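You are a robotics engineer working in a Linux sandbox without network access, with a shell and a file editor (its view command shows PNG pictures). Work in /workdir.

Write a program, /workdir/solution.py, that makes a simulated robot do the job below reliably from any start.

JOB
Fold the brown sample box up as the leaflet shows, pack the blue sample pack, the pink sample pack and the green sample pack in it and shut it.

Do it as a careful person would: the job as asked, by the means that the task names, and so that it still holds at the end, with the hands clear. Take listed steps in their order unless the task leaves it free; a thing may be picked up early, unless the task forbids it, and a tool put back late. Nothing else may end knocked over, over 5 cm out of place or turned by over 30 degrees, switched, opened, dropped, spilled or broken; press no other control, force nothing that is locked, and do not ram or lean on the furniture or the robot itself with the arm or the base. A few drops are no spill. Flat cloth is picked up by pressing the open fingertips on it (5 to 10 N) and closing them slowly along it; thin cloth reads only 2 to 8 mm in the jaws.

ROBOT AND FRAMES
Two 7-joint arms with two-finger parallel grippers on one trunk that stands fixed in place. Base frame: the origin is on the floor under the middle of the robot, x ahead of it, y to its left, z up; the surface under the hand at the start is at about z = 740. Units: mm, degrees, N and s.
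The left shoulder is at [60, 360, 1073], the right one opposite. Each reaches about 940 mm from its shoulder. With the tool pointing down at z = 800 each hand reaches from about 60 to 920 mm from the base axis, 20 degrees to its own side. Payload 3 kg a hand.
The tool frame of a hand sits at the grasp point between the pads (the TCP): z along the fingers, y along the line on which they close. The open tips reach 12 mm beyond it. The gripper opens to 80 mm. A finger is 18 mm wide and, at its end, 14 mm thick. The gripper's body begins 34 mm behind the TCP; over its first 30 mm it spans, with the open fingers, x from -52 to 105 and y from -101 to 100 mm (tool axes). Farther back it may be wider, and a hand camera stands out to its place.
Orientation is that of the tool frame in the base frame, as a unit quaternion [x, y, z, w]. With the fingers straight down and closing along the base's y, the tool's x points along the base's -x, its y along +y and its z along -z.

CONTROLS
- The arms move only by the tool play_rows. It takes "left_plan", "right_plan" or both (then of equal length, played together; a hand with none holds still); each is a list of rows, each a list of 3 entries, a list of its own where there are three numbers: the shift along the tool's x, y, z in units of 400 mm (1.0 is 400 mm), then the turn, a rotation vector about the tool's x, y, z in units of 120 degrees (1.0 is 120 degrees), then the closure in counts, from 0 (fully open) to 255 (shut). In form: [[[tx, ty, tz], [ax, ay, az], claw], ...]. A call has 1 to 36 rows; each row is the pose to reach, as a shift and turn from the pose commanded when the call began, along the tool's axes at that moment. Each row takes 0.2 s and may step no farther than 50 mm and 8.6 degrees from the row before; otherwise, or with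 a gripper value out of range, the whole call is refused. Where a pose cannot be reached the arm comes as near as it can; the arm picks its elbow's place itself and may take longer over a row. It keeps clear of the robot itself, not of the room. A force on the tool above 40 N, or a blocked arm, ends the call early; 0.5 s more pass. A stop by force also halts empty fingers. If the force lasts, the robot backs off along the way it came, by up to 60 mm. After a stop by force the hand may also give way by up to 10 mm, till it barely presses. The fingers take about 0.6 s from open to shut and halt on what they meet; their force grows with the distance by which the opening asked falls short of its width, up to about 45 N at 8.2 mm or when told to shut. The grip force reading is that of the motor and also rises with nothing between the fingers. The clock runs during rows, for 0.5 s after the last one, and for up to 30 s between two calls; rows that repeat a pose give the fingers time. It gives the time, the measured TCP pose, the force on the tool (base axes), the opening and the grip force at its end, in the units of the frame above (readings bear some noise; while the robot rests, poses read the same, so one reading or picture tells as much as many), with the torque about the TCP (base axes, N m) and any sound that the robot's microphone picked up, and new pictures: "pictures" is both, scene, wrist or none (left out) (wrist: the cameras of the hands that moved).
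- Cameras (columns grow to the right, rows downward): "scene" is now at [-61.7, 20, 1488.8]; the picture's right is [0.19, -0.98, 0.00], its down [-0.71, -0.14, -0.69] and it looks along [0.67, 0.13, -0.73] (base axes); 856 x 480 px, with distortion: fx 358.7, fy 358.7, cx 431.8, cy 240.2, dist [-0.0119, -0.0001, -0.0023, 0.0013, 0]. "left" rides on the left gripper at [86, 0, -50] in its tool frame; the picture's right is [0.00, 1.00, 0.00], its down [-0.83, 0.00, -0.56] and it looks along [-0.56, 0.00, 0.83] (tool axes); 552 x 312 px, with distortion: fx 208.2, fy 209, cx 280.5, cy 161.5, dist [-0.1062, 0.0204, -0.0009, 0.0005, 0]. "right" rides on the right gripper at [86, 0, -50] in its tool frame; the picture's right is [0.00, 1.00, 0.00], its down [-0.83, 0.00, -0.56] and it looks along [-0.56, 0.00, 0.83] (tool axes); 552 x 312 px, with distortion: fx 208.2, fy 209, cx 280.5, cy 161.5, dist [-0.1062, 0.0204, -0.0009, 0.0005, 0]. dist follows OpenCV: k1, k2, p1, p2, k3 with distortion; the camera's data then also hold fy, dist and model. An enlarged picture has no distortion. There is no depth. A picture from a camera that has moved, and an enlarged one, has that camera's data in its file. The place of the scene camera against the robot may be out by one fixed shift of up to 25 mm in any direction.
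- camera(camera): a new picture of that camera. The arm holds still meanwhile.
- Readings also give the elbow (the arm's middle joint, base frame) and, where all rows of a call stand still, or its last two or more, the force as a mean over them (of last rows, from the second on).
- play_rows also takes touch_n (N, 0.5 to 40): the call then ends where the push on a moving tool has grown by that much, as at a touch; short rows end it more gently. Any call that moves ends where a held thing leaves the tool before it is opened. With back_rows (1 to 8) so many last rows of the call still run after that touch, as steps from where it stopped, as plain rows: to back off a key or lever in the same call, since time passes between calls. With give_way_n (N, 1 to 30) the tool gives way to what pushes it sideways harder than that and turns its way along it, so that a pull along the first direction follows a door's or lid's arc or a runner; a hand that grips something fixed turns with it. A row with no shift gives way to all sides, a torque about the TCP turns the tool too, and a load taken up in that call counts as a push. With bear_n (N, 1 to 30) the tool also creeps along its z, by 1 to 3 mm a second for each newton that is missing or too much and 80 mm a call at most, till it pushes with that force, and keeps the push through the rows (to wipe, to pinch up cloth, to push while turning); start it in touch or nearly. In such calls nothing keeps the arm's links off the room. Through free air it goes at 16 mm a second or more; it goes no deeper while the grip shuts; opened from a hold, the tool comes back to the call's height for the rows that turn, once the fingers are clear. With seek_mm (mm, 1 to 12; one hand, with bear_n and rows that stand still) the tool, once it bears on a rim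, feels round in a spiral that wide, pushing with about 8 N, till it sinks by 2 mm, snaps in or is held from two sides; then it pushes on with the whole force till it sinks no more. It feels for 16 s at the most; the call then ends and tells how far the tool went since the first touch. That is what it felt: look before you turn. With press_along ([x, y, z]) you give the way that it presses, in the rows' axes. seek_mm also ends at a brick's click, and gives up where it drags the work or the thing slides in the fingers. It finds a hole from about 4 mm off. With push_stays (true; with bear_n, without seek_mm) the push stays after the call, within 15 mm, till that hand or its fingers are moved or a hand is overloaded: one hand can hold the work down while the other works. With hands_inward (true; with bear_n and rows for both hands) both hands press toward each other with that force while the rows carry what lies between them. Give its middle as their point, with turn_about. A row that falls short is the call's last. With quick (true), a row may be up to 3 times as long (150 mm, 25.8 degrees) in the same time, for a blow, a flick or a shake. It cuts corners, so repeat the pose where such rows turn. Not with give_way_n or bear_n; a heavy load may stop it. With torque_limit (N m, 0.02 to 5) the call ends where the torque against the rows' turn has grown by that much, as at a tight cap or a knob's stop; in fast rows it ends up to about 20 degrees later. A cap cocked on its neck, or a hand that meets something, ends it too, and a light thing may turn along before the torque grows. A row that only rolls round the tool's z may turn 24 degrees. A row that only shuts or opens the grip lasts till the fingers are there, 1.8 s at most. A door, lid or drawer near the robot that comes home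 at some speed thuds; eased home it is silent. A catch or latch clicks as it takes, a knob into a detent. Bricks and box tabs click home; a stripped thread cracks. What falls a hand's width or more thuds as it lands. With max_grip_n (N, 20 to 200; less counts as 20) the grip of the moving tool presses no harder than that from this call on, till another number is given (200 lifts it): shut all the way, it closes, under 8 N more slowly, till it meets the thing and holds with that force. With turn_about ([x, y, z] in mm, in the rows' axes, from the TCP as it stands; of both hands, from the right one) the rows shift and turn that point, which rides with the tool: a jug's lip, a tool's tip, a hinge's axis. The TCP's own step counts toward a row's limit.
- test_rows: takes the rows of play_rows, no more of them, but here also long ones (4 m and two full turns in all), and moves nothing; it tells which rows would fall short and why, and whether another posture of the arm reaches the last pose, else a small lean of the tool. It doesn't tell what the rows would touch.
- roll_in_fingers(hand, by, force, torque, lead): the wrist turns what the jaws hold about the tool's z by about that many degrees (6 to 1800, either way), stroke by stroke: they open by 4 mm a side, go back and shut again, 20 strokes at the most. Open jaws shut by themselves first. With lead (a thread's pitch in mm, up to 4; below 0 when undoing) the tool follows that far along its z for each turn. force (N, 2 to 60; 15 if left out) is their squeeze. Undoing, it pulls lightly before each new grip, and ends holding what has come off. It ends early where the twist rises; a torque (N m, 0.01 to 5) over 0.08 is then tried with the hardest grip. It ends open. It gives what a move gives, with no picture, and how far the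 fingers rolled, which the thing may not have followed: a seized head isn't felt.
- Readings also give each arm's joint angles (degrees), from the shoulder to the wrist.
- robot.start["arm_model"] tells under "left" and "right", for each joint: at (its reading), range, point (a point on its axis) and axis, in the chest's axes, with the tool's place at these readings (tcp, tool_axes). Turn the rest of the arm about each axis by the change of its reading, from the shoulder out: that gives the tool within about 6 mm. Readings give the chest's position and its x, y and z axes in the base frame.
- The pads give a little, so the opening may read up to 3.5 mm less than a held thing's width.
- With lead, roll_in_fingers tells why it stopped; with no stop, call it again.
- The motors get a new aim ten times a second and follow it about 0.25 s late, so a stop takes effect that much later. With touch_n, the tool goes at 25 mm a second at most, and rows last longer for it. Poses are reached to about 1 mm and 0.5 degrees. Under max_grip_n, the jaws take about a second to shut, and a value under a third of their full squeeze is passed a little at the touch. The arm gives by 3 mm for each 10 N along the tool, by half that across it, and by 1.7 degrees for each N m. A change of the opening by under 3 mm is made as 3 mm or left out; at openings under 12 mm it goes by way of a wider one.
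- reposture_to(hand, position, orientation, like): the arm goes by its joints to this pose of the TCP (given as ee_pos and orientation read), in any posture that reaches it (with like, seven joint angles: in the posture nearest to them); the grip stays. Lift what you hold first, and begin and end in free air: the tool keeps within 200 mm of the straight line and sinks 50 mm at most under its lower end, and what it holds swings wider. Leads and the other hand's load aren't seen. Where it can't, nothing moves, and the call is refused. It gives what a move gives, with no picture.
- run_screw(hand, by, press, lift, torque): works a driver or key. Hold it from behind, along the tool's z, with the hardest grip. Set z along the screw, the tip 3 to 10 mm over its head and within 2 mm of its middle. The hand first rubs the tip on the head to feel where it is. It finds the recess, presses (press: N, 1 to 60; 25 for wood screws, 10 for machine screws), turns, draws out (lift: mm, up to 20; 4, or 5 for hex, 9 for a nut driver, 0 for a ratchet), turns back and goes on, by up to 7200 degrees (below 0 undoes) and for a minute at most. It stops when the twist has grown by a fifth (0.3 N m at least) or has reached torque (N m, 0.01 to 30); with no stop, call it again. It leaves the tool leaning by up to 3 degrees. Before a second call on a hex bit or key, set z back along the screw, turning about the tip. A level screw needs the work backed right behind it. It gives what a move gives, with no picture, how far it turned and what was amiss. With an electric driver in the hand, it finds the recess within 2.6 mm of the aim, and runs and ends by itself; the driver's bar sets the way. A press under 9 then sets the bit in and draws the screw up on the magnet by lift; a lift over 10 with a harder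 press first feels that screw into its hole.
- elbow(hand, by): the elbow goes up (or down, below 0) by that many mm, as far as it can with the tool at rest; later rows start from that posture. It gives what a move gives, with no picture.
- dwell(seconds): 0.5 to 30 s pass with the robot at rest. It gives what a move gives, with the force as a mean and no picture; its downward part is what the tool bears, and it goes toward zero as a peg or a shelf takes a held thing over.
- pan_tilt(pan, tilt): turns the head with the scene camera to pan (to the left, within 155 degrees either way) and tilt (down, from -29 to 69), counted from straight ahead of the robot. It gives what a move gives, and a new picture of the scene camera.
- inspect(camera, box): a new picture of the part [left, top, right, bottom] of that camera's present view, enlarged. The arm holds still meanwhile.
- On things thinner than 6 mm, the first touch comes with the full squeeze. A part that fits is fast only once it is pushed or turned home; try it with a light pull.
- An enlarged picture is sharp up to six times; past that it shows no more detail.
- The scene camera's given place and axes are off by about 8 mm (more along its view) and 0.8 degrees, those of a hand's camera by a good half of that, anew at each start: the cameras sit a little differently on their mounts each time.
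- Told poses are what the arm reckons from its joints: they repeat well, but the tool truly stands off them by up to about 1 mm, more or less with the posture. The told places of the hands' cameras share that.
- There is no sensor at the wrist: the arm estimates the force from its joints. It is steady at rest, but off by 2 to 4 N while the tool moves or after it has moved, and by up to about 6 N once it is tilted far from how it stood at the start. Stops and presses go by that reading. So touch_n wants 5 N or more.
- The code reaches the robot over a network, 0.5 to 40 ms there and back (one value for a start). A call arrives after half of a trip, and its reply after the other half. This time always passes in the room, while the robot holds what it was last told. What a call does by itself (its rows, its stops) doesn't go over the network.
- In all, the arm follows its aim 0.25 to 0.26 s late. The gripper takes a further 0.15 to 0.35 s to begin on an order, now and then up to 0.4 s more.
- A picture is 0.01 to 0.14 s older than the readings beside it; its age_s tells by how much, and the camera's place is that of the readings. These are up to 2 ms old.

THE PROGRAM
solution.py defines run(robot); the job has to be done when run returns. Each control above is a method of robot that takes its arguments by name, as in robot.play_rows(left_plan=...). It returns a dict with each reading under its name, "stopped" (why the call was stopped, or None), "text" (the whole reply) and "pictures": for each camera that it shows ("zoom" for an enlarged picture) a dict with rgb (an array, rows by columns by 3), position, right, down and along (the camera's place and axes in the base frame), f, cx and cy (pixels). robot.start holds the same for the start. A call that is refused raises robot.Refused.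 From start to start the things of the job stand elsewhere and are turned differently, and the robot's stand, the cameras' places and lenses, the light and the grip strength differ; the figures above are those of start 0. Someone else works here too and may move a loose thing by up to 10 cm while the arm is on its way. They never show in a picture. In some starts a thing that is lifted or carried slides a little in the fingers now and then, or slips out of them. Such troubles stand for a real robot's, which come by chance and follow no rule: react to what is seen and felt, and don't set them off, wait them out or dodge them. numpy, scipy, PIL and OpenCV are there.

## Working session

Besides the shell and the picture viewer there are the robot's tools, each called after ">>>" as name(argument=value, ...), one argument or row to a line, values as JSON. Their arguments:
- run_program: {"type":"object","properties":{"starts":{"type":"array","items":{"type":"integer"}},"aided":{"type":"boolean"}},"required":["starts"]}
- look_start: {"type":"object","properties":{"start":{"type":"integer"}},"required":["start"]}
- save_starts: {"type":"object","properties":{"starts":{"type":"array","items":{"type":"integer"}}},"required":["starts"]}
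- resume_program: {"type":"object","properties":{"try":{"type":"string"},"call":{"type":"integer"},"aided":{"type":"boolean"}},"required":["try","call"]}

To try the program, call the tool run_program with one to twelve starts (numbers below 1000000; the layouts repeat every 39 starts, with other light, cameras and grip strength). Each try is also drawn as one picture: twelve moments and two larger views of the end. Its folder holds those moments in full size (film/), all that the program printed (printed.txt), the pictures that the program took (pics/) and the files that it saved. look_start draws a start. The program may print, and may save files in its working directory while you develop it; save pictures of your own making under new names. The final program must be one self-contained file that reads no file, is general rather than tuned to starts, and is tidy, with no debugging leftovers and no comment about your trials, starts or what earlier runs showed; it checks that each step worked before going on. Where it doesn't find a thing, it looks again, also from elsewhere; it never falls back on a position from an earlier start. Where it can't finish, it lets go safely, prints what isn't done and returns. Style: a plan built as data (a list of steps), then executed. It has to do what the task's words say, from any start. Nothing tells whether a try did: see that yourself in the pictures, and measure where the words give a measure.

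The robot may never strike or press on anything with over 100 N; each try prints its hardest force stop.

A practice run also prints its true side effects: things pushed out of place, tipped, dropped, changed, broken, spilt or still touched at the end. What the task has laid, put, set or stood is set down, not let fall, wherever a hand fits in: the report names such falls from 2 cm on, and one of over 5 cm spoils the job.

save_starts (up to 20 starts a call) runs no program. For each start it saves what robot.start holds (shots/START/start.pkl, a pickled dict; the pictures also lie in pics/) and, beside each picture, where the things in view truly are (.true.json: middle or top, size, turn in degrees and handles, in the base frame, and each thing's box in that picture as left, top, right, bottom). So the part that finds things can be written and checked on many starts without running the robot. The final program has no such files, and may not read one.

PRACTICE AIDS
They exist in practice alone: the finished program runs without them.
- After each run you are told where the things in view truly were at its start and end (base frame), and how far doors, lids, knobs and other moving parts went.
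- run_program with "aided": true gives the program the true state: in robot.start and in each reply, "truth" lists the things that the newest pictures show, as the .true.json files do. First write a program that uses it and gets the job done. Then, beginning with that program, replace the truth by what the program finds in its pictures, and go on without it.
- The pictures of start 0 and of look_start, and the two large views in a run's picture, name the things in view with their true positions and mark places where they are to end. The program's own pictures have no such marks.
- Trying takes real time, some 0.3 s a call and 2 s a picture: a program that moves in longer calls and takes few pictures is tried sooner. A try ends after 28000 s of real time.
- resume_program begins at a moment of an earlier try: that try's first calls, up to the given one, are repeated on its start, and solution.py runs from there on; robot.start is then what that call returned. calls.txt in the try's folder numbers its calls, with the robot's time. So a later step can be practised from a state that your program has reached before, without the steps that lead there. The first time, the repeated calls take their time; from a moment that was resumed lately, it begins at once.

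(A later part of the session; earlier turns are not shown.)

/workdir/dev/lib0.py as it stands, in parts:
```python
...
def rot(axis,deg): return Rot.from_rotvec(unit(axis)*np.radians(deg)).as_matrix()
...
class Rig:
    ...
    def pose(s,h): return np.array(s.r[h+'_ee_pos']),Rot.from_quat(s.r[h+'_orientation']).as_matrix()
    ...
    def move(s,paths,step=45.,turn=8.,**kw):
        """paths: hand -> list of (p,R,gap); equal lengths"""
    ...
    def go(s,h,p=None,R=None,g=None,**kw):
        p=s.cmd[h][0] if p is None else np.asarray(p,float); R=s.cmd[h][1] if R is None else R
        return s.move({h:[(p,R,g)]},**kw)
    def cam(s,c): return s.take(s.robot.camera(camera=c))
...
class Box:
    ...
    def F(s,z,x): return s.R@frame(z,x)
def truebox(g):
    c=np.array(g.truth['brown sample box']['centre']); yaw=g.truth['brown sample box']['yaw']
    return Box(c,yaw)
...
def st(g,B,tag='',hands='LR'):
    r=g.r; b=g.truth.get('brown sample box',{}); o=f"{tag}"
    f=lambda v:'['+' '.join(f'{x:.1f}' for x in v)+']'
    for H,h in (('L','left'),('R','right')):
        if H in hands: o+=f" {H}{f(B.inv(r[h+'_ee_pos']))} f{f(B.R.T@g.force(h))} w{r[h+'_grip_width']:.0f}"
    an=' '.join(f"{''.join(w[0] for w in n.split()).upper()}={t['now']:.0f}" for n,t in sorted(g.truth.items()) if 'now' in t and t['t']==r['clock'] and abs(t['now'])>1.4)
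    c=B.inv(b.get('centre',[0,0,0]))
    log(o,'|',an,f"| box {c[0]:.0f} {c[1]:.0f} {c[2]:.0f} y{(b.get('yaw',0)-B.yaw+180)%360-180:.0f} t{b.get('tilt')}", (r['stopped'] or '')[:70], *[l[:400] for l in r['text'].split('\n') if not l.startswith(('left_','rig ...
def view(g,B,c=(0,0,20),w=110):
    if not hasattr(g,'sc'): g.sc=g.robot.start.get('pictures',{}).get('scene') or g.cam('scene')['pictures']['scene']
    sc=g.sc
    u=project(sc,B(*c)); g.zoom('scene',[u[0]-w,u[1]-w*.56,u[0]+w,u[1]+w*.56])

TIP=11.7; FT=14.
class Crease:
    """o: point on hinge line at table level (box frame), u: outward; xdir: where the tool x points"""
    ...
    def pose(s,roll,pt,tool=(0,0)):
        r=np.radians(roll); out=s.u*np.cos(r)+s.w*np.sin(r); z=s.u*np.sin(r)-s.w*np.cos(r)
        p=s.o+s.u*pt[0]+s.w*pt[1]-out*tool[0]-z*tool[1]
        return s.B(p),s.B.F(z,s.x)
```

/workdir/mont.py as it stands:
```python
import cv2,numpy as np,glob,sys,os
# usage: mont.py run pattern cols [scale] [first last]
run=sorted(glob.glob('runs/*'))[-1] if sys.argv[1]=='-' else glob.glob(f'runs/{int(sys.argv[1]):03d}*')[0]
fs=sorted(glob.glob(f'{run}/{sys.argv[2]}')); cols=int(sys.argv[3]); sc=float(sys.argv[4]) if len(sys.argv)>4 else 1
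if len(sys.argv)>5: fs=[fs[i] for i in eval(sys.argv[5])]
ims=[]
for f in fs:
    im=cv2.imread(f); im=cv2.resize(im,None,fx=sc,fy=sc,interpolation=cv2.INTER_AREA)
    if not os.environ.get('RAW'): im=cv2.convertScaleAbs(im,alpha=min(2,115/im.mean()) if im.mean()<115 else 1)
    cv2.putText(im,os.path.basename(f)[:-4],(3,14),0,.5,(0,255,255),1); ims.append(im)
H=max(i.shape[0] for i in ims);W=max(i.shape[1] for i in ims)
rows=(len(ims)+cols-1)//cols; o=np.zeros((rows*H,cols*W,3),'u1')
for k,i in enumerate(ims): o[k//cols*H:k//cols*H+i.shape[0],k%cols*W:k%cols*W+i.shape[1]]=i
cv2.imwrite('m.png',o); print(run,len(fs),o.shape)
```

```bash
cd /workdir; ./L; python3 mont.py - 'pics/*zoom.png' 2 .8
```

```text
 L[-9.3 -371.7 232.9] f[0.0 0.0 0.0] w80 R[49.9 38.8 304.8] f[0.0 0.0 0.0] w80 |  | box 0 0 1 y0 t0 
press R[-104.7 0.1 13.7] f[2.3 2.9 9.2] w80 |  | box -1 0 1 y0 t0 
close R[-104.8 -0.4 13.9] f[1.5 -1.1 9.3] w69 |  | box 0 0 1 y0 t0 
a5 roll2 gap69 R[-104.3 -0.3 15.9] f[0.2 -0.9 6.4] w69 |  | box 0 0 1 y0 t0 
a12 roll6 gap68 R[-103.1 -0.0 19.0] f[0.3 0.7 7.4] w69 |  | box 0 0 1 y0 t0 
a19 roll10 gap67 R[-101.6 -0.2 22.5] f[0.3 0.9 7.8] w69 |  | box 0 0 1 y0 t0 
a26 roll14 gap66 R[-99.5 -0.3 25.1] f[0.4 -1.2 8.2] w65 |  | box 0 0 1 y0 t0 
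a33 roll18 gap65 R[-97.6 -0.2 27.9] f[-1.5 -0.1 9.0] w65 |  | box 0 0 1 y0 t0 
a40 roll22 gap63 R[-94.2 -0.2 30.2] f[0.2 -0.3 9.2] w62 |  | box -1 0 1 y0 t0 
a47 roll26 gap61 R[-91.8 -0.1 32.8] f[-1.1 -3.0 9.0] w61 |  | box -1 0 1 y0 t0 
a54 roll31 gap59 R[-88.1 0.0 34.5] f[-2.2 0.2 10.0] w57 |  | box -1 0 1 y0 t0 
a61 roll35 gap56 R[-85.4 0.1 36.4] f[-3.6 0.9 12.4] w57 |  | box -1 0 1 y0 t0 
a68 roll39 gap53 R[-81.2 0.4 37.1] f[-0.7 0.6 10.5] w52 |  | box -1 0 1 y0 t0 
off R[-90.4 -0.0 110.2] f[-0.7 0.0 -0.3] w30 |  | box 0 0 1 y0 t0 
 L[118.9 -447.8 260.6] f[-1.1 -0.4 -0.6] w80 R[-90.4 -0.0 110.2] f[-0.7 0.0 -0.3] w30 |  | box 0 0 1 y0 t0 
runs/011_start10 2 (383, 1370, 3)
```

```bash
cd /workdir; cat > dev/e4.py <<'E'
def mroll(g,h,C):
    z=C.B.R.T@g.pose(h)[1][:,2]; return np.degrees(np.arctan2(z@C.u,-z[2]))
def pry(g,B,h,C,L,top=68,press=8.5,sq=13,r0=-1.5):
    H=h[0].upper(); G=80.
    piv=L+3-G-FT
    def s(t): st(g,B,t+f" mr{mroll(g,h,C):.1f} gf{g.r[h+'_gripper_force']}",H)
    g.move({h:[(*C.pose(r0,(piv,90),(-G/2-FT,TIP)),G),(*C.pose(r0,(piv,10),(-G/2-FT,TIP)),G)]})
    g.move({h:[(*C.pose(r0,(piv,2.7-press),(-G/2-FT,TIP)),G)]},step=4); s('press')
    g0=G-sq
    g.move({h:[(*C.pose(r0,(piv,2.7-press),(-G/2-FT,TIP)),g0)]*3}); s('close')
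    piv+=sq/2
    base=g0+FT-L
    for a in [2,4,7]+list(range(12,top+1,7)):
        t=np.radians(a); dx=base+L*np.cos(t); dz=L*np.sin(t)
        roll=np.degrees(np.arctan2(dz,dx))+r0; gap=np.hypot(dx,dz)-FT-4*a/top
        g.move({h:[(*C.pose(roll,(piv,2.7-press),(-gap/2-FT,TIP)),gap)]},turn=2); s(f'a{a} roll{roll:.0f} gap{gap:.0f}')
        if a==40: view(g,B)
    g.move({h:[(*C.pose(roll,(piv,8),(-gap/2-FT,TIP)),gap),(*C.pose(roll,(piv,50),(-gap/2-FT,TIP)),gap),(*C.pose(0,(0,110)),30)]}); st(g,B,'off',H)
def run(robot):
    g=Rig(robot); B=truebox(g); st(g,B)
    g.go('left',[450,450,1000])
    R=B.F([0,0,-1],[1,0,0])
    g.move({'right':[(B(0,40,100),R,80),(B(0,40,20),R,80)]})
    g.go('right',B(0,40,2.7+TIP-4),step=4); st(g,B,'press','R')
    g.go('right',B(-20,40,2.7+TIP-4),step=5); st(g,B,'drag','R')
    g.go('right',B(-20,40,2.7+TIP-4),rot([0,0,1],10)@R,turn=2); st(g,B,'turn','R')
    g.go('right',B(-20,40,100)); g.cam('scene'); st(g,B,'up','R')
    B=truebox(g)
    C=Crease(B,(-91.5,0),(-1,0),(0,-1))
    pry(g,B,'right',C,48)
    g.cam('scene'); st(g,B)
E
cat dev/lib0.py dev/e4.py > solution.py
```

```text
(no output)
```

>>> run_program(
  starts=[10],
  aided=true,
)

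```text
start 10: the program ran to its end; ended at 29 s after 25 calls; force stops 1, the hardest at 40 N; side effects: none; picture: runs/012_start10/film.png
truly, at the start (base frame, mm): brown sample box middle [577.0, 4.0, 741.0], turned -179.0 degrees; blue sample pack middle [639.0, 333.0, 749.0], turned -175.0 degrees; brown sample box inside top [577.0, 3.0, 743.0], turned -179.0 degrees; pink sample pack middle [569.0, 249.0, 749.0], turned -6.0 degrees; green sample pack middle [843.0, 336.0, 749.0], turned 37.0 degrees; brown sample box right side middle [462.0, 3.0, 741.0], turned to 0.0 degrees (shut 90.0, open 0.0); brown sample box inner wall middle [575.0, 164.0, 741.0], turned to 0.0 degrees (shut 90.0, open 0.0); brown sample box back wall middle [579.0, -101.0, 741.0], turned to -0.0 degrees (shut 90.0, open 0.0); brown sample box right back ear middle [463.0, -103.0, 741.0], turned to 0.0 degrees (shut 90.0, open 0.0); brown sample box wall top middle [575.0, 137.0, 741.0], turned to -0.0 degrees (shut 90.0, open 0.0); brown sample box front wall middle [576.0, 110.0, 741.0], turned to -0.0 degrees (shut 90.0, open 0.0); brown sample box right front ear middle [460.0, 110.0, 741.0], turned to -0.0 degrees (shut 90.0, open 0.0); brown sample box left side middle [693.0, 6.0, 741.0], turned to 0.0 degrees (shut 90.0, open 0.0); brown sample box lid middle [580.0, -202.0, 741.0], turned to 0.0 degrees (shut 90.0, open 0.0); brown sample box left back ear middle [694.0, -99.0, 741.0], turned to 0.0 degrees (shut 90.0, open 0.0); brown sample box right lid wing middle [475.0, -207.0, 741.0], turned to 0.0 degrees (shut 90.0, open 0.0)
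truly, at the end (base frame, mm): brown sample box middle [591.0, 4.0, 742.0], turned -178.0 degrees; blue sample pack middle [639.0, 333.0, 749.0], turned -175.0 degrees; brown sample box inside top [591.0, 3.0, 743.0], turned -178.0 degrees; pink sample pack middle [569.0, 249.0, 749.0], turned -6.0 degrees; green sample pack middle [843.0, 336.0, 749.0], turned 37.0 degrees; brown sample box left side middle [707.0, 7.0, 742.0], turned to 0.4 degrees (shut 90.0, open 0.0); brown sample box left back ear middle [710.0, -98.0, 742.0], turned to 0.2 degrees (shut 90.0, open 0.0); brown sample box left front ear middle [704.0, 115.0, 742.0], turned to 0.0 degrees (shut 90.0, open 0.0); brown sample box back wall middle [594.0, -101.0, 742.0], turned to -0.0 degrees (shut 90.0, open 0.0); brown sample box front wall middle [588.0, 110.0, 742.0], turned to 0.1 degrees (shut 90.0, open 0.0); brown sample box wall top middle [588.0, 137.0, 742.0], turned to 0.0 degrees (shut 90.0, open 0.0); brown sample box inner wall middle [587.0, 164.0, 742.0], turned to -0.0 degrees (shut 90.0, open 0.0); brown sample box right side middle [476.0, 1.0, 742.0], turned to 0.1 degrees (shut 90.0, open 0.0); brown sample box left lid wing middle [702.0, -202.0, 742.0], turned to 0.1 degrees (shut 90.0, open 0.0); brown sample box lid middle [597.0, -202.0, 741.0], turned to 0.0 degrees (shut 90.0, open 0.0); leaflet middle [941.0, -33.0, 873.0], turned -92.0 degrees
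truly, parts that move: brown sample box right side turns from 90 (shut) to 0 (open) degrees: 0 at the start, 0 to 0.1 on the way, 0.1 at the end; brown sample box inner wall turns from 90 (shut) to 0 (open) degrees: 0 at the start, 0 to 0 on the way, -0 at the end; brown sample box back wall turns from 90 (shut) to 0 (open) degrees: -0 at the start, -0 to 0.1 on the way, -0 at the end; brown sample box right back ear turns from 90 (shut) to 0 (open) degrees: 0 at the start, 0 to 0.1 on the way, 0.1 at the end; brown sample box wall top turns from 90 (shut) to 0 (open) degrees: -0 at the start, -0 to -0 on the way, 0 at the end; brown sample box front wall turns from 90 (shut) to 0 (open) degrees: -0 at the start, -0 to 0.1 on the way, 0.1 at the end; brown sample box right front ear turns from 90 (shut) to 0 (open) degrees: -0 at the start, -0 to -0 on the way, 0 at the end; brown sample box left side turns from 90 (shut) to 0 (open) degrees: 0 at the start, 0 to 4.4 on the way, 0.4 at the end
```

```bash
cd /workdir; ./L; python3 mont.py - 'pics/*zoom.png' 2 .8
```

```text
 L[-9.3 -371.7 232.9] f[0.0 0.0 0.0] w80 R[49.9 38.8 304.8] f[0.0 0.0 0.0] w80 |  | box 0 0 1 y0 t0 
press R[-0.6 39.9 14.9] f[4.6 2.4 12.1] w80 |  | box -1 -1 1 y0 t0 
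drag R[-20.1 39.4 15.0] f[5.2 0.6 11.9] w80 |  | box -15 -1 1 y0 t0 
turn R[-21.5 39.5 15.0] f[-0.2 0.5 10.8] w80 |  | box -15 -1 1 y0 t0 
up R[-19.6 40.7 99.0] f[-0.4 -0.4 1.8] w80 |  | box -15 -1 1 y0 t0 
press mr-1.5 gf0.1 R[-103.2 0.1 13.7] f[7.9 4.9 17.2] w80 |  | box 0 0 1 y0 t0 
close mr-1.9 gf0.1 R[-102.9 -0.0 14.9] f[-0.4 0.0 2.1] w76 |  | box 3 -0 1 y1 t0 stopped in row 1 (right hand): the force on the tool passed its limit  stops so far: 1, the hardest at 40 N
a2 roll-0 gap67 mr-1.0 gf7.3 R[-104.2 -0.7 14.0] f[5.1 3.6 19.2] w70 |  | box 1 -0 1 y0 t0  stops so far: 1, the hardest at 40 N
a4 roll1 gap67 mr0.0 gf6.8 R[-103.9 -0.4 14.7] f[3.5 2.9 18.4] w70 | LS=2 | box 1 -0 1 y0 t0  stops so far: 1, the hardest at 40 N
a7 roll3 gap66 mr1.8 gf6.9 R[-103.4 -0.5 15.9] f[3.6 2.2 16.2] w70 | LS=4 | box 0 0 1 y0 t0  stops so far: 1, the hardest at 40 N
a12 roll6 gap66 mr4.7 gf1.2 R[-101.8 -0.8 17.8] f[2.2 1.0 17.3] w67 |  | box -0 -1 1 y0 t0  stops so far: 1, the hardest at 40 N
a19 roll10 gap65 mr8.8 gf0.2 R[-99.8 -0.7 20.5] f[3.8 1.3 15.3] w64 |  | box -0 -1 1 y0 t0  stops so far: 1, the hardest at 40 N
a26 roll14 gap63 mr13.4 gf0.1 R[-98.0 -0.9 23.9] f[4.9 0.9 16.8] w64 |  | box -0 -1 1 y0 t0  stops so far: 1, the hardest at 40 N
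a33 roll18 gap62 mr17.4 gf0.1 R[-95.7 -0.8 26.4] f[2.4 -1.3 15.4] w60 |  | box -1 -1 1 y0 t0  stops so far: 1, the hardest at 40 N
a40 roll22 gap60 mr21.8 gf0.1 R[-93.1 -0.7 29.2] f[-0.8 0.4 15.9] w60 |  | box -1 -1 1 y0 t0  stops so far: 1, the hardest at 40 N
a47 roll27 gap58 mr26.6 gf0.1 R[-90.2 -0.6 31.3] f[-1.3 0.4 16.3] w57 |  | box -2 -1 1 y0 t0  stops so far: 1, the hardest at 40 N
a54 roll31 gap55 mr30.8 gf0.1 R[-87.9 -0.6 33.3] f[-2.3 -2.8 18.3] w56 |  | box -2 -1 1 y0 t0  stops so far: 1, the hardest at 40 N
a61 roll35 gap53 mr35.2 gf0.0 R[-83.2 -0.6 33.8] f[-1.0 -0.7 18.8] w50 |  | box -2 -1 1 y0 t0  stops so far: 1, the hardest at 40 N
a68 roll40 gap50 mr39.7 gf0.1 R[-80.6 -0.8 35.9] f[-4.2 -1.7 18.7] w50 |  | box -2 -1 1 y0 t0  stops so far: 1, the hardest at 40 N
off R[-91.7 0.1 108.7] f[1.7 -1.2 1.2] w30 |  | box 1 1 2 y1 t0  stops so far: 1, the hardest at 40 N
 L[134.6 -447.3 260.3] f[0.2 -0.7 -0.6] w80 R[-91.7 0.1 108.7] f[1.7 -1.2 1.2] w30 |  | box 1 1 2 y1 t0  stops so far: 1, the hardest at 40 N
runs/012_start10 1 (383, 1370, 3)
```

```bash
cd /workdir; cat > dev/e4.py <<'E'
def mroll(g,h,C):
    z=C.B.R.T@g.pose(h)[1][:,2]; return np.degrees(np.arctan2(z@C.u,-z[2]))
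def pry(g,B,h,C,L,top=68,press=7,sq=4,r0=-1.5):
    H=h[0].upper(); G=76.
    def s(t): st(g,B,t+f" mr{mroll(g,h,C):.1f} gf{g.r[h+'_gripper_force']}",H)
    o=(G/2,TIP)
    g.move({h:[(*C.pose(-3,(L+6,90),o),G),(*C.pose(-3,(L+6,6),o),G)]})
    g.move({h:[(*C.pose(-3,(L+6,-1),o),G)]},step=4); s('land')
    g.move({h:[(*C.pose(-3,(L-3,-1),o),G)]},step=4); s('slide')
    piv=L-3-G-FT
    g.move({h:[(*C.pose(r0,(piv,2.7-press),(-G/2-FT,TIP)),G)]},step=2,turn=.5); s('press')
    g0=G-sq
    g.move({h:[(*C.pose(r0,(piv+sq/2,2.7-press),(-g0/2-FT,TIP)),g0)]*3}); s('close')
    piv+=sq/2
    base=g0+FT-L
    for a in [2,4,7]+list(range(12,top+1,7)):
        t=np.radians(a); dx=base+L*np.cos(t); dz=L*np.sin(t)
        roll=np.degrees(np.arctan2(dz,dx))+r0; gap=np.hypot(dx,dz)-FT-3*a/top
        g.move({h:[(*C.pose(roll,(piv,2.7-press),(-gap/2-FT,TIP)),gap)]},turn=2); s(f'a{a} roll{roll:.0f} gap{gap:.0f}')
        if a==40: view(g,B)
    g.move({h:[(*C.pose(roll,(piv,8),(-gap/2-FT,TIP)),gap),(*C.pose(roll,(piv,50),(-gap/2-FT,TIP)),gap),(*C.pose(0,(0,110)),30)]}); st(g,B,'off',H)
def run(robot):
    g=Rig(robot); B=truebox(g); st(g,B)
    g.go('left',[450,450,1000])
    C=Crease(B,(-91.5,0),(-1,0),(0,-1))
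    pry(g,B,'right',C,48)
    g.cam('scene'); st(g,B)
    R=B.F([0,0,-1],[1,0,0]); B=truebox(g)
    g.move({'right':[(B(0,200,100),R,0),(B(0,200,20),R,0)]}); st(g,B,'free','R')
    z=2.7+TIP-6
    g.go('right',B(0,200,z),step=4); st(g,B,'press','R')
    for y in (210,220,240): g.go('right',B(0,y,z),step=3); st(g,B,'drag','R')
    for y in (230,220,200): g.go('right',B(0,y,z),step=10); st(g,B,'drag','R')
    g.go('right',B(0,200,60)); g.go('right',B(0,400,60)); g.go('right',B(0,400,16));st(g,B,'free','R')
    z=TIP-5
    g.go('right',B(0,400,z),step=4); st(g,B,'press','R')
    for y in (405,410,420,430): g.go('right',B(0,y,z),step=3); st(g,B,'table','R')
    g.go('right',B(0,430,60))
E
cat dev/lib0.py dev/e4.py > solution.py
```

```text
(no output)
```

>>> run_program(
  starts=[10],
  aided=true,
)

```text
start 10: the program ran to its end; ended at 44 s after 38 calls; force stops 0; side effects: none; picture: runs/013_start10/film.png
truly, at the start (base frame, mm): brown sample box middle [577.0, 4.0, 741.0], turned -179.0 degrees; blue sample pack middle [639.0, 333.0, 749.0], turned -175.0 degrees; brown sample box inside top [577.0, 3.0, 743.0], turned -179.0 degrees; pink sample pack middle [569.0, 249.0, 749.0], turned -6.0 degrees; green sample pack middle [843.0, 336.0, 749.0], turned 37.0 degrees; brown sample box right side middle [462.0, 3.0, 741.0], turned to 0.0 degrees (shut 90.0, open 0.0); brown sample box inner wall middle [575.0, 164.0, 741.0], turned to 0.0 degrees (shut 90.0, open 0.0); brown sample box back wall middle [579.0, -101.0, 741.0], turned to -0.0 degrees (shut 90.0, open 0.0); brown sample box right back ear middle [463.0, -103.0, 741.0], turned to 0.0 degrees (shut 90.0, open 0.0); brown sample box wall top middle [575.0,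 137.0, 741.0], turned to -0.0 degrees (shut 90.0, open 0.0); brown sample box front wall middle [576.0, 110.0, 741.0], turned to -0.0 degrees (shut 90.0, open 0.0); brown sample box right front ear middle [460.0, 110.0, 741.0], turned to -0.0 degrees (shut 90.0, open 0.0); brown sample box left side middle [693.0, 6.0, 741.0], turned to 0.0 degrees (shut 90.0, open 0.0); brown sample box lid middle [580.0, -202.0, 741.0], turned to 0.0 degrees (shut 90.0, open 0.0); brown sample box left back ear middle [694.0, -99.0, 741.0], turned to 0.0 degrees (shut 90.0, open 0.0); brown sample box right lid wing middle [475.0, -207.0, 741.0], turned to 0.0 degrees (shut 90.0, open 0.0)
truly, at the end (base frame, mm): brown sample box middle [578.0, 0.0, 742.0], turned -179.0 degrees; blue sample pack middle [639.0, 333.0, 749.0], turned -175.0 degrees; brown sample box inside top [578.0, -2.0, 743.0], turned -179.0 degrees; pink sample pack middle [569.0, 249.0, 749.0], turned -6.0 degrees; green sample pack middle [843.0, 336.0, 749.0], turned 37.0 degrees; brown sample box lid flap middle [582.0, -303.0, 742.0], turned to 0.1 degrees (shut 90.0, open 0.0); brown sample box lid middle [581.0, -207.0, 741.0], turned to 0.0 degrees (shut 90.0, open 0.0); brown sample box right lid wing middle [475.0, -211.0, 742.0], turned to 0.2 degrees (shut 90.0, open 0.0); brown sample box left lid wing middle [686.0, -208.0, 742.0], turned to 0.2 degrees (shut 90.0, open 0.0); brown sample box back wall middle [579.0, -106.0, 742.0], turned to -0.0 degrees (shut 90.0, open 0.0); brown sample box right back ear middle [464.0, -107.0, 742.0], turned to 0.2 degrees (shut 90.0, open 0.0); brown sample box left back ear middle [695.0, -104.0, 742.0], turned to 0.1 degrees (shut 90.0, open 0.0);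 brown sample box inner wall middle [576.0, 160.0, 742.0], turned to -0.0 degrees (shut 90.0, open 0.0); brown sample box wall top middle [576.0, 133.0, 742.0], turned to -0.0 degrees (shut 90.0, open 0.0); brown sample box right front ear middle [461.0, 106.0, 742.0], turned to 0.1 degrees (shut 90.0, open 0.0); brown sample box right side middle [462.0, -2.0, 742.0], turned to 0.0 degrees (shut 90.0, open 0.0)
truly, parts that move: brown sample box right side turns from 90 (shut) to 0 (open) degrees: 0 at the start, 0 to 0 on the way, 0 at the end; brown sample box inner wall turns from 90 (shut) to 0 (open) degrees: 0 at the start, 0 to 0 on the way, -0 at the end; brown sample box back wall turns from 90 (shut) to 0 (open) degrees: -0 at the start, -0.1 to -0 on the way, -0 at the end; brown sample box right back ear turns from 90 (shut) to 0 (open) degrees: 0 at the start, 0 to 0.2 on the way, 0.2 at the end; brown sample box wall top turns from 90 (shut) to 0 (open) degrees: -0 at the start, -0 to -0 on the way, -0 at the end; brown sample box front wall turns from 90 (shut) to 0 (open) degrees: -0 at the start, -0 to -0 on the way, 0 at the end; brown sample box right front ear turns from 90 (shut) to 0 (open) degrees: -0 at the start, -0 to 0.1 on the way, 0.1 at the end; brown sample box left side turns from 90 (shut) to 0 (open) degrees: 0 at the start, 0 to 5.5 on the way, 0.1 at the end
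```

```bash
cd /workdir; ./L; python3 mont.py - 'pics/*zoom.png' 2 .8
```

```text
 L[-9.3 -371.7 232.9] f[0.0 0.0 0.0] w80 R[49.9 38.8 304.8] f[0.0 0.0 0.0] w80 |  | box 0 0 1 y0 t0 
land mr-2.8 gf0.1 R[-108.4 0.2 14.5] f[3.2 1.4 4.6] w76 |  | box 0 0 1 y0 t0 
slide mr-2.7 gf1.5 R[-100.3 0.5 14.4] f[-0.3 0.2 4.0] w77 |  | box 2 -0 2 y0 t0 
press mr-1.7 gf0.1 R[-100.7 0.4 13.6] f[1.3 2.8 12.4] w76 |  | box 2 -0 1 y0 t0 
close mr-1.7 gf5.5 R[-101.1 0.2 13.7] f[0.4 3.6 14.2] w74 |  | box 2 -0 1 y0 t0 
a2 roll-0 gap72 mr-0.8 gf5.5 R[-100.7 0.2 14.5] f[-2.1 0.0 13.2] w74 |  | box 2 -0 1 y0 t0 
a4 roll1 gap72 mr0.1 gf5.4 R[-100.7 0.2 14.9] f[-2.7 1.7 12.3] w74 | LS=3 | box 2 -0 1 y0 t0 
a7 roll2 gap72 mr1.8 gf5.4 R[-100.2 -0.1 16.0] f[-1.6 1.8 13.5] w74 | LS=6 | box 2 -0 1 y0 t0 
a12 roll5 gap71 mr4.4 gf0.2 R[-97.7 -0.3 17.9] f[1.2 0.6 13.3] w72 |  | box 3 -0 1 y0 t0 
a19 roll9 gap70 mr8.4 gf0.0 R[-96.0 -0.3 21.1] f[-1.2 1.2 9.9] w71 |  | box 3 -0 1 y0 t0 
a26 roll13 gap69 mr12.1 gf0.0 R[-93.4 -0.4 23.8] f[0.3 -0.1 11.6] w67 |  | box 3 -0 1 y0 t0 
a33 roll17 gap67 mr16.5 gf0.0 R[-91.5 -0.1 27.1] f[-1.1 1.0 11.5] w67 |  | box 3 -0 1 y0 t0 
a40 roll21 gap65 mr20.5 gf0.1 R[-89.4 -0.0 29.8] f[-2.7 0.1 11.9] w67 |  | box 3 -0 1 y0 t0 
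a47 roll25 gap63 mr24.6 gf0.1 R[-85.4 -0.4 31.6] f[-0.8 0.9 14.1] w62 |  | box 2 -0 1 y0 t0 
a54 roll29 gap60 mr28.7 gf0.0 R[-83.0 -0.1 34.0] f[-3.2 0.2 12.8] w61 |  | box 2 -0 1 y0 t0 
a61 roll33 gap58 mr32.8 gf0.2 R[-79.3 -0.0 35.0] f[-1.8 -0.6 14.3] w56 |  | box 2 -0 1 y0 t0 
a68 roll37 gap55 mr36.8 gf0.0 R[-75.3 -0.1 36.5] f[-2.3 0.0 16.0] w56 |  | box 3 -0 1 y0 t0 
off R[-91.2 0.2 110.3] f[1.6 0.2 -0.1] w30 |  | box 4 -0 1 y0 t0 
 L[118.9 -448.0 260.5] f[0.8 -0.5 -1.8] w80 R[-91.2 0.2 110.3] f[1.6 0.2 -0.1] w30 |  | box 4 -0 1 y0 t0 
free R[0.1 200.5 20.7] f[0.1 0.1 1.5] w0 |  | box 0 0 1 y0 t0 
press R[0.4 200.1 15.1] f[5.3 2.4 15.1] w0 |  | box 0 0 1 y0 t0 
drag R[-1.4 207.4 15.0] f[3.0 -5.8 16.8] w0 |  | box -1 7 2 y0 t0 
drag R[-1.5 217.1 15.0] f[-0.5 -6.5 13.5] w0 |  | box -1 16 2 y0 t0 
drag R[-1.7 237.3 15.0] f[3.4 -5.0 14.6] w0 |  | box -1 34 2 y0 t0 
drag R[-1.6 232.0 15.0] f[0.4 3.8 15.4] w0 |  | box -2 30 1 y0 t0 
drag R[-2.0 222.4 14.9] f[1.6 6.0 13.8] w0 |  | box -4 22 1 y0 t0 
drag R[-1.6 202.6 14.9] f[0.7 6.7 14.9] w0 |  | box -5 5 1 y0 t0 
free R[-0.0 400.1 16.4] f[1.2 -0.6 1.4] w0 |  | box -5 4 2 y0 t0 
press R[-0.1 400.2 12.3] f[4.6 -1.7 13.4] w0 |  | box -5 4 2 y0 t0 
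table R[-0.1 400.3 12.3] f[4.5 -11.3 13.4] w0 |  | box -5 4 2 y0 t0 
table R[-1.0 405.7 12.3] f[3.4 -13.1 15.0] w0 |  | box -5 4 2 y0 t0 
table R[-1.3 415.2 12.3] f[-0.1 -10.7 11.1] w0 |  | box -5 4 2 y0 t0 
table R[-1.5 425.3 12.1] f[1.0 -11.4 12.0] w0 |  | box -5 4 2 y0 t0 
runs/013_start10 1 (383, 1370, 3)
```

```bash
cd /workdir; ls; ls dev; cat dev/lib0.py; cat dev/e2.py; cat dev/e4.py; cat L; cat mont.py
```

```text
L
dev
dump.py
geo.py
m.png
mont.py
pics
rect.py
runs
shots
solution.py
start0
e1.py
e2.py
e3.py
e4.py
lib0.py
import numpy as np, cv2, pickle, time
from scipy.spatial.transform import Rotation as Rot, Slerp
np.set_printoptions(precision=1,suppress=True,linewidth=200)
A=lambda *v: np.array(v,float)
def unit(v): v=np.asarray(v,float); return v/np.linalg.norm(v)
def rot(axis,deg): return Rot.from_rotvec(unit(axis)*np.radians(deg)).as_matrix()
def frame(z,x):
    z=unit(z); x=unit(np.asarray(x,float)-z*np.dot(x,z)); return np.column_stack([x,np.cross(z,x),z])
class Rig:
    def __init__(s,robot):
        s.robot=robot; s.r=robot.start; s.cmd={}; s.gap={}; s.truth={}
        s.take(robot.start)
        for h in('left','right'):
            s.cmd[h]=s.pose(h); s.gap[h]=80. if s.r[h+'_grip_width']>75 else (0. if s.r[h+'_grip_width']<3 else s.r[h+'_grip_width'])
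    def take(s,r):
        if 'left_ee_pos' in r: s.r=r
        for t in r.get('truth') or []: s.truth[t['name'].replace('brown sample box ','')]=dict(t,t=r.get('clock'))
        return r
    def pose(s,h): return np.array(s.r[h+'_ee_pos']),Rot.from_quat(s.r[h+'_orientation']).as_matrix()
    def force(s,h): return np.array(s.r[h+'_wrist_force'])
    def move(s,paths,step=45.,turn=8.,**kw):
        """paths: hand -> list of (p,R,gap); equal lengths"""
        hands=list(paths); n=len(paths[hands[0]]); rows={h:[] for h in hands}
        cur={h:(*s.cmd[h],s.gap[h]) for h in hands}
        for i in range(n):
            k=1
            for h in hands:
                p,R,g=paths[h][i]
                k=max(k,int(np.ceil(np.linalg.norm(p-cur[h][0])/step)),int(np.ceil(np.degrees(Rot.from_matrix(cur[h][1].T@R).magnitude())/turn)))
            for h in hands:
                p,R,g=paths[h][i]; p0,R0,g0=cur[h]; g=g0 if g is None else g
                rv=Rot.from_matrix(R0.T@R).as_rotvec()
                for j in range(1,k+1):
                    rows[h].append((p0+(p-p0)*j/k,R0@Rot.from_rotvec(rv*j/k).as_matrix(),g))
                cur[h]=(p,R,g)
        N=len(rows[hands[0]]); a=0
        while a<N:
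            b=min(N,a+36); args=dict(kw)
            for h in hands:
                for j in range(a+1,b):
                    if np.degrees(Rot.from_matrix(s.cmd[h][1].T@rows[h][j][1]).magnitude())>115: b=j;break
            for h in hands:
                p0,R0=s.cmd[h]
                args[h+'_plan']=[[(R0.T@(p-p0)/400).tolist(),(np.degrees(Rot.from_matrix(R0.T@R).as_rotvec())/120).tolist(),int(round(255*(1-g/80)))] for p,R,g in rows[h][a:b]]
            if b<N: args.pop('pictures',None)
            r=s.take(s.robot.play_rows(**args))
            for h in hands:
                s.cmd[h]=rows[h][b-1][:2]; s.gap[h]=rows[h][b-1][2]
            if r['stopped']:
                for h in hands: s.cmd[h]=s.pose(h)
                return r
            a=b
        return r
    def test(s,paths):
        args={}
        for h,ps in paths.items():
            p0,R0=s.cmd[h]
            args[h+'_plan']=[[(R0.T@(p-p0)/400).tolist(),(np.degrees(Rot.from_matrix(R0.T@R).as_rotvec())/120).tolist(),int(round(255*(1-(s.gap[h] if g is None else g)/80)))] for p,R,g in ps]
        return s.robot.test_rows(**args)
    def go(s,h,p=None,R=None,g=None,**kw):
        p=s.cmd[h][0] if p is None else np.asarray(p,float); R=s.cmd[h][1] if R is None else R
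        return s.move({h:[(p,R,g)]},**kw)
    def cam(s,c): return s.take(s.robot.camera(camera=c))
    def zoom(s,c,box): return s.take(s.robot.inspect(camera=c,box=[int(b) for b in box]))
    def angles(s): return ' '.join(f"{''.join(w[0] for w in n.split()).upper()}={t['now']:.0f}{'' if t['t']==s.r['clock'] else '?'}" for n,t in sorted(s.truth.items()) if 'now' in t)
def project(c,P):
    d=np.asarray(P,float)-c['position']; z=d@c['along']; x=d@c['right']/z; y=d@c['down']/z
    if 'dist' in c:
        k1,k2,p1,p2,k3=c['dist']; r2=x*x+y*y; q=1+k1*r2+k2*r2*r2+k3*r2**3
        x,y=x*q+2*p1*x*y+p2*(r2+2*x*x),y*q+p1*(r2+2*y*y)+2*p2*x*y
    return np.stack([x*c['f']+c['cx'],y*c.get('fy',c['f'])+c['cy']],-1)
DOWN=frame([0,0,-1],[-1,0,0])
class Box:
    def __init__(s,c,yaw): s.c=A(c[0],c[1],740); s.R=rot([0,0,1],yaw); s.yaw=yaw
    def __call__(s,x,y=None,z=None): return s.c+s.R@(A(x,y,z) if y is not None else np.asarray(x,float))
    def inv(s,p): return s.R.T@(np.asarray(p)-s.c)
    def F(s,z,x): return s.R@frame(z,x)
def truebox(g):
    c=np.array(g.truth['brown sample box']['centre']); yaw=g.truth['brown sample box']['yaw']
    return Box(c,yaw)
LOG=open('log.txt','w')
def log(*a): print(*a,file=LOG,flush=True)
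def st(g,B,tag='',hands='LR'):
    r=g.r; b=g.truth.get('brown sample box',{}); o=f"{tag}"
    f=lambda v:'['+' '.join(f'{x:.1f}' for x in v)+']'
    for H,h in (('L','left'),('R','right')):
        if H in hands: o+=f" {H}{f(B.inv(r[h+'_ee_pos']))} f{f(B.R.T@g.force(h))} w{r[h+'_grip_width']:.0f}"
    an=' '.join(f"{''.join(w[0] for w in n.split()).upper()}={t['now']:.0f}" for n,t in sorted(g.truth.items()) if 'now' in t and t['t']==r['clock'] and abs(t['now'])>1.4)
    c=B.inv(b.get('centre',[0,0,0]))
    log(o,'|',an,f"| box {c[0]:.0f} {c[1]:.0f} {c[2]:.0f} y{(b.get('yaw',0)-B.yaw+180)%360-180:.0f} t{b.get('tilt')}", (r['stopped'] or '')[:70], *[l[:400] for l in r['text'].split('\n') if not l.startswith(('left_','right_','clock','chest','head pan','stopped in','truth','left joints allow','right joints allow'))])
def view(g,B,c=(0,0,20),w=110):
    if not hasattr(g,'sc'): g.sc=g.robot.start.get('pictures',{}).get('scene') or g.cam('scene')['pictures']['scene']
    sc=g.sc
    u=project(sc,B(*c)); g.zoom('scene',[u[0]-w,u[1]-w*.56,u[0]+w,u[1]+w*.56])

TIP=11.7; FT=14.
class Crease:
    """o: point on hinge line at table level (box frame), u: outward; xdir: where the tool x points"""
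    def __init__(s,B,o,u,xdir): s.B=B; s.o=A(*o,0); s.u=A(*u,0); s.x=A(*xdir,0); s.w=A(0,0,1)
    def pose(s,roll,pt,tool=(0,0)):
        r=np.radians(roll); out=s.u*np.cos(r)+s.w*np.sin(r); z=s.u*np.sin(r)-s.w*np.cos(r)
        p=s.o+s.u*pt[0]+s.w*pt[1]-out*tool[0]-z*tool[1]
        return s.B(p),s.B.F(z,s.x)
def run(robot):
    g=Rig(robot); B=truebox(g); st(g,B)
    RH=B.F([0,-.42,-1],[0,1,0]); LH=B.R@rot([0,1,0],2.2)@frame([0,0,-1],[0,-1,0])
    Y=-45
    g.move({'right':[(B(0,45,120),RH,70),(B(0,45,25),RH,70)],'left':[(B(104,Y,120),LH,80),(B(104,Y,20),LH,80)]}); st(g,B)
    r=g.move({'right':[(*g.cmd['right'],None)]*8},bear_n=28,push_stays=True,press_along=(RH.T@[0,0,-1]).tolist()); st(g,B,'bear')
    r=g.go('left',B(104,Y,0),touch_n=5); st(g,B,'touchL')
    z0=B.inv(g.pose('left')[0])[2]+.2
    g.go('left',B(104,Y,z0)); st(g,B,'up1')
    g.go('left',B(91,Y,z0)); st(g,B,'in')
    def at(a):
        t=np.radians(a)
        if a<=90:
            slide=np.interp(a,[0,45,70,90],[0,0,8,10]); pre=np.interp(a,[0,30,60,90],[9,8,5,4])
            return B(91.5+48*np.cos(t)+1.4*np.sin(t)-39.5-pre,Y,z0+48*np.sin(t)-slide)
        return B(91.5+38*np.cos(t)+1.4*np.sin(t)-39.5-4,Y,z0+38*np.sin(t))
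    for a in range(10,70,10):
        g.move({'left':[(at(b),LH,80) for b in (a-5,a)]}); st(g,B,f'a{a}')
    last=60
    for a,hold in ((75,0),(90,0),(90,10),(105,0),(120,0),(135,0)):
        g.move({'left':[(at(b),LH,80) for b in np.arange(last,a+1,5)]}); st(g,B,f'a{a}')
        if hold: g.take(robot.dwell(seconds=hold)); st(g,B,'held')
        if a==120: view(g,B); g.cam('scene')
        last=a-40
        g.move({'left':[(at(b),LH,80) for b in np.arange(a,last-1,-5)]}); st(g,B,f'   rel','L')
    for i in range(2): g.take(robot.dwell(seconds=15)); st(g,B,'dwell','L')
def mroll(g,h,C):
    z=C.B.R.T@g.pose(h)[1][:,2]; return np.degrees(np.arctan2(z@C.u,-z[2]))
def pry(g,B,h,C,L,top=68,press=7,sq=4,r0=-1.5):
    H=h[0].upper(); G=76.
    def s(t): st(g,B,t+f" mr{mroll(g,h,C):.1f} gf{g.r[h+'_gripper_force']}",H)
    o=(G/2,TIP)
    g.move({h:[(*C.pose(-3,(L+6,90),o),G),(*C.pose(-3,(L+6,6),o),G)]})
    g.move({h:[(*C.pose(-3,(L+6,-1),o),G)]},step=4); s('land')
    g.move({h:[(*C.pose(-3,(L-3,-1),o),G)]},step=4); s('slide')
    piv=L-3-G-FT
    g.move({h:[(*C.pose(r0,(piv,2.7-press),(-G/2-FT,TIP)),G)]},step=2,turn=.5); s('press')
    g0=G-sq
    g.move({h:[(*C.pose(r0,(piv+sq/2,2.7-press),(-g0/2-FT,TIP)),g0)]*3}); s('close')
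    piv+=sq/2
    base=g0+FT-L
    for a in [2,4,7]+list(range(12,top+1,7)):
        t=np.radians(a); dx=base+L*np.cos(t); dz=L*np.sin(t)
        roll=np.degrees(np.arctan2(dz,dx))+r0; gap=np.hypot(dx,dz)-FT-3*a/top
        g.move({h:[(*C.pose(roll,(piv,2.7-press),(-gap/2-FT,TIP)),gap)]},turn=2); s(f'a{a} roll{roll:.0f} gap{gap:.0f}')
        if a==40: view(g,B)
    g.move({h:[(*C.pose(roll,(piv,8),(-gap/2-FT,TIP)),gap),(*C.pose(roll,(piv,50),(-gap/2-FT,TIP)),gap),(*C.pose(0,(0,110)),30)]}); st(g,B,'off',H)
def run(robot):
    g=Rig(robot); B=truebox(g); st(g,B)
    g.go('left',[450,450,1000])
    C=Crease(B,(-91.5,0),(-1,0),(0,-1))
    pry(g,B,'right',C,48)
    g.cam('scene'); st(g,B)
    R=B.F([0,0,-1],[1,0,0]); B=truebox(g)
    g.move({'right':[(B(0,200,100),R,0),(B(0,200,20),R,0)]}); st(g,B,'free','R')
    z=2.7+TIP-6
    g.go('right',B(0,200,z),step=4); st(g,B,'press','R')
    for y in (210,220,240): g.go('right',B(0,y,z),step=3); st(g,B,'drag','R')
    for y in (230,220,200): g.go('right',B(0,y,z),step=10); st(g,B,'drag','R')
    g.go('right',B(0,200,60)); g.go('right',B(0,400,60)); g.go('right',B(0,400,16));st(g,B,'free','R')
    z=TIP-5
    g.go('right',B(0,400,z),step=4); st(g,B,'press','R')
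    for y in (405,410,420,430): g.go('right',B(0,y,z),step=3); st(g,B,'table','R')
    g.go('right',B(0,430,60))
#!/bin/bash
d=$(ls -d /workdir/runs/* | tail -1); cat $d/log.txt | cut -c1-260
import cv2,numpy as np,glob,sys,os
# usage: mont.py run pattern cols [scale] [first last]
run=sorted(glob.glob('runs/*'))[-1] if sys.argv[1]=='-' else glob.glob(f'runs/{int(sys.argv[1]):03d}*')[0]
fs=sorted(glob.glob(f'{run}/{sys.argv[2]}')); cols=int(sys.argv[3]); sc=float(sys.argv[4]) if len(sys.argv)>4 else 1
if len(sys.argv)>5: fs=[fs[i] for i in eval(sys.argv[5])]
ims=[]
for f in fs:
    im=cv2.imread(f); im=cv2.resize(im,None,fx=sc,fy=sc,interpolation=cv2.INTER_AREA)
    if not os.environ.get('RAW'): im=cv2.convertScaleAbs(im,alpha=min(2,115/im.mean()) if im.mean()<115 else 1)
    cv2.putText(im,os.path.basename(f)[:-4],(3,14),0,.5,(0,255,255),1); ims.append(im)
H=max(i.shape[0] for i in ims);W=max(i.shape[1] for i in ims)
rows=(len(ims)+cols-1)//cols; o=np.zeros((rows*H,cols*W,3),'u1')
for k,i in enumerate(ims): o[k//cols*H:k//cols*H+i.shape[0],k%cols*W:k%cols*W+i.shape[1]]=i
cv2.imwrite('m.png',o); print(run,len(fs),o.shape)
```

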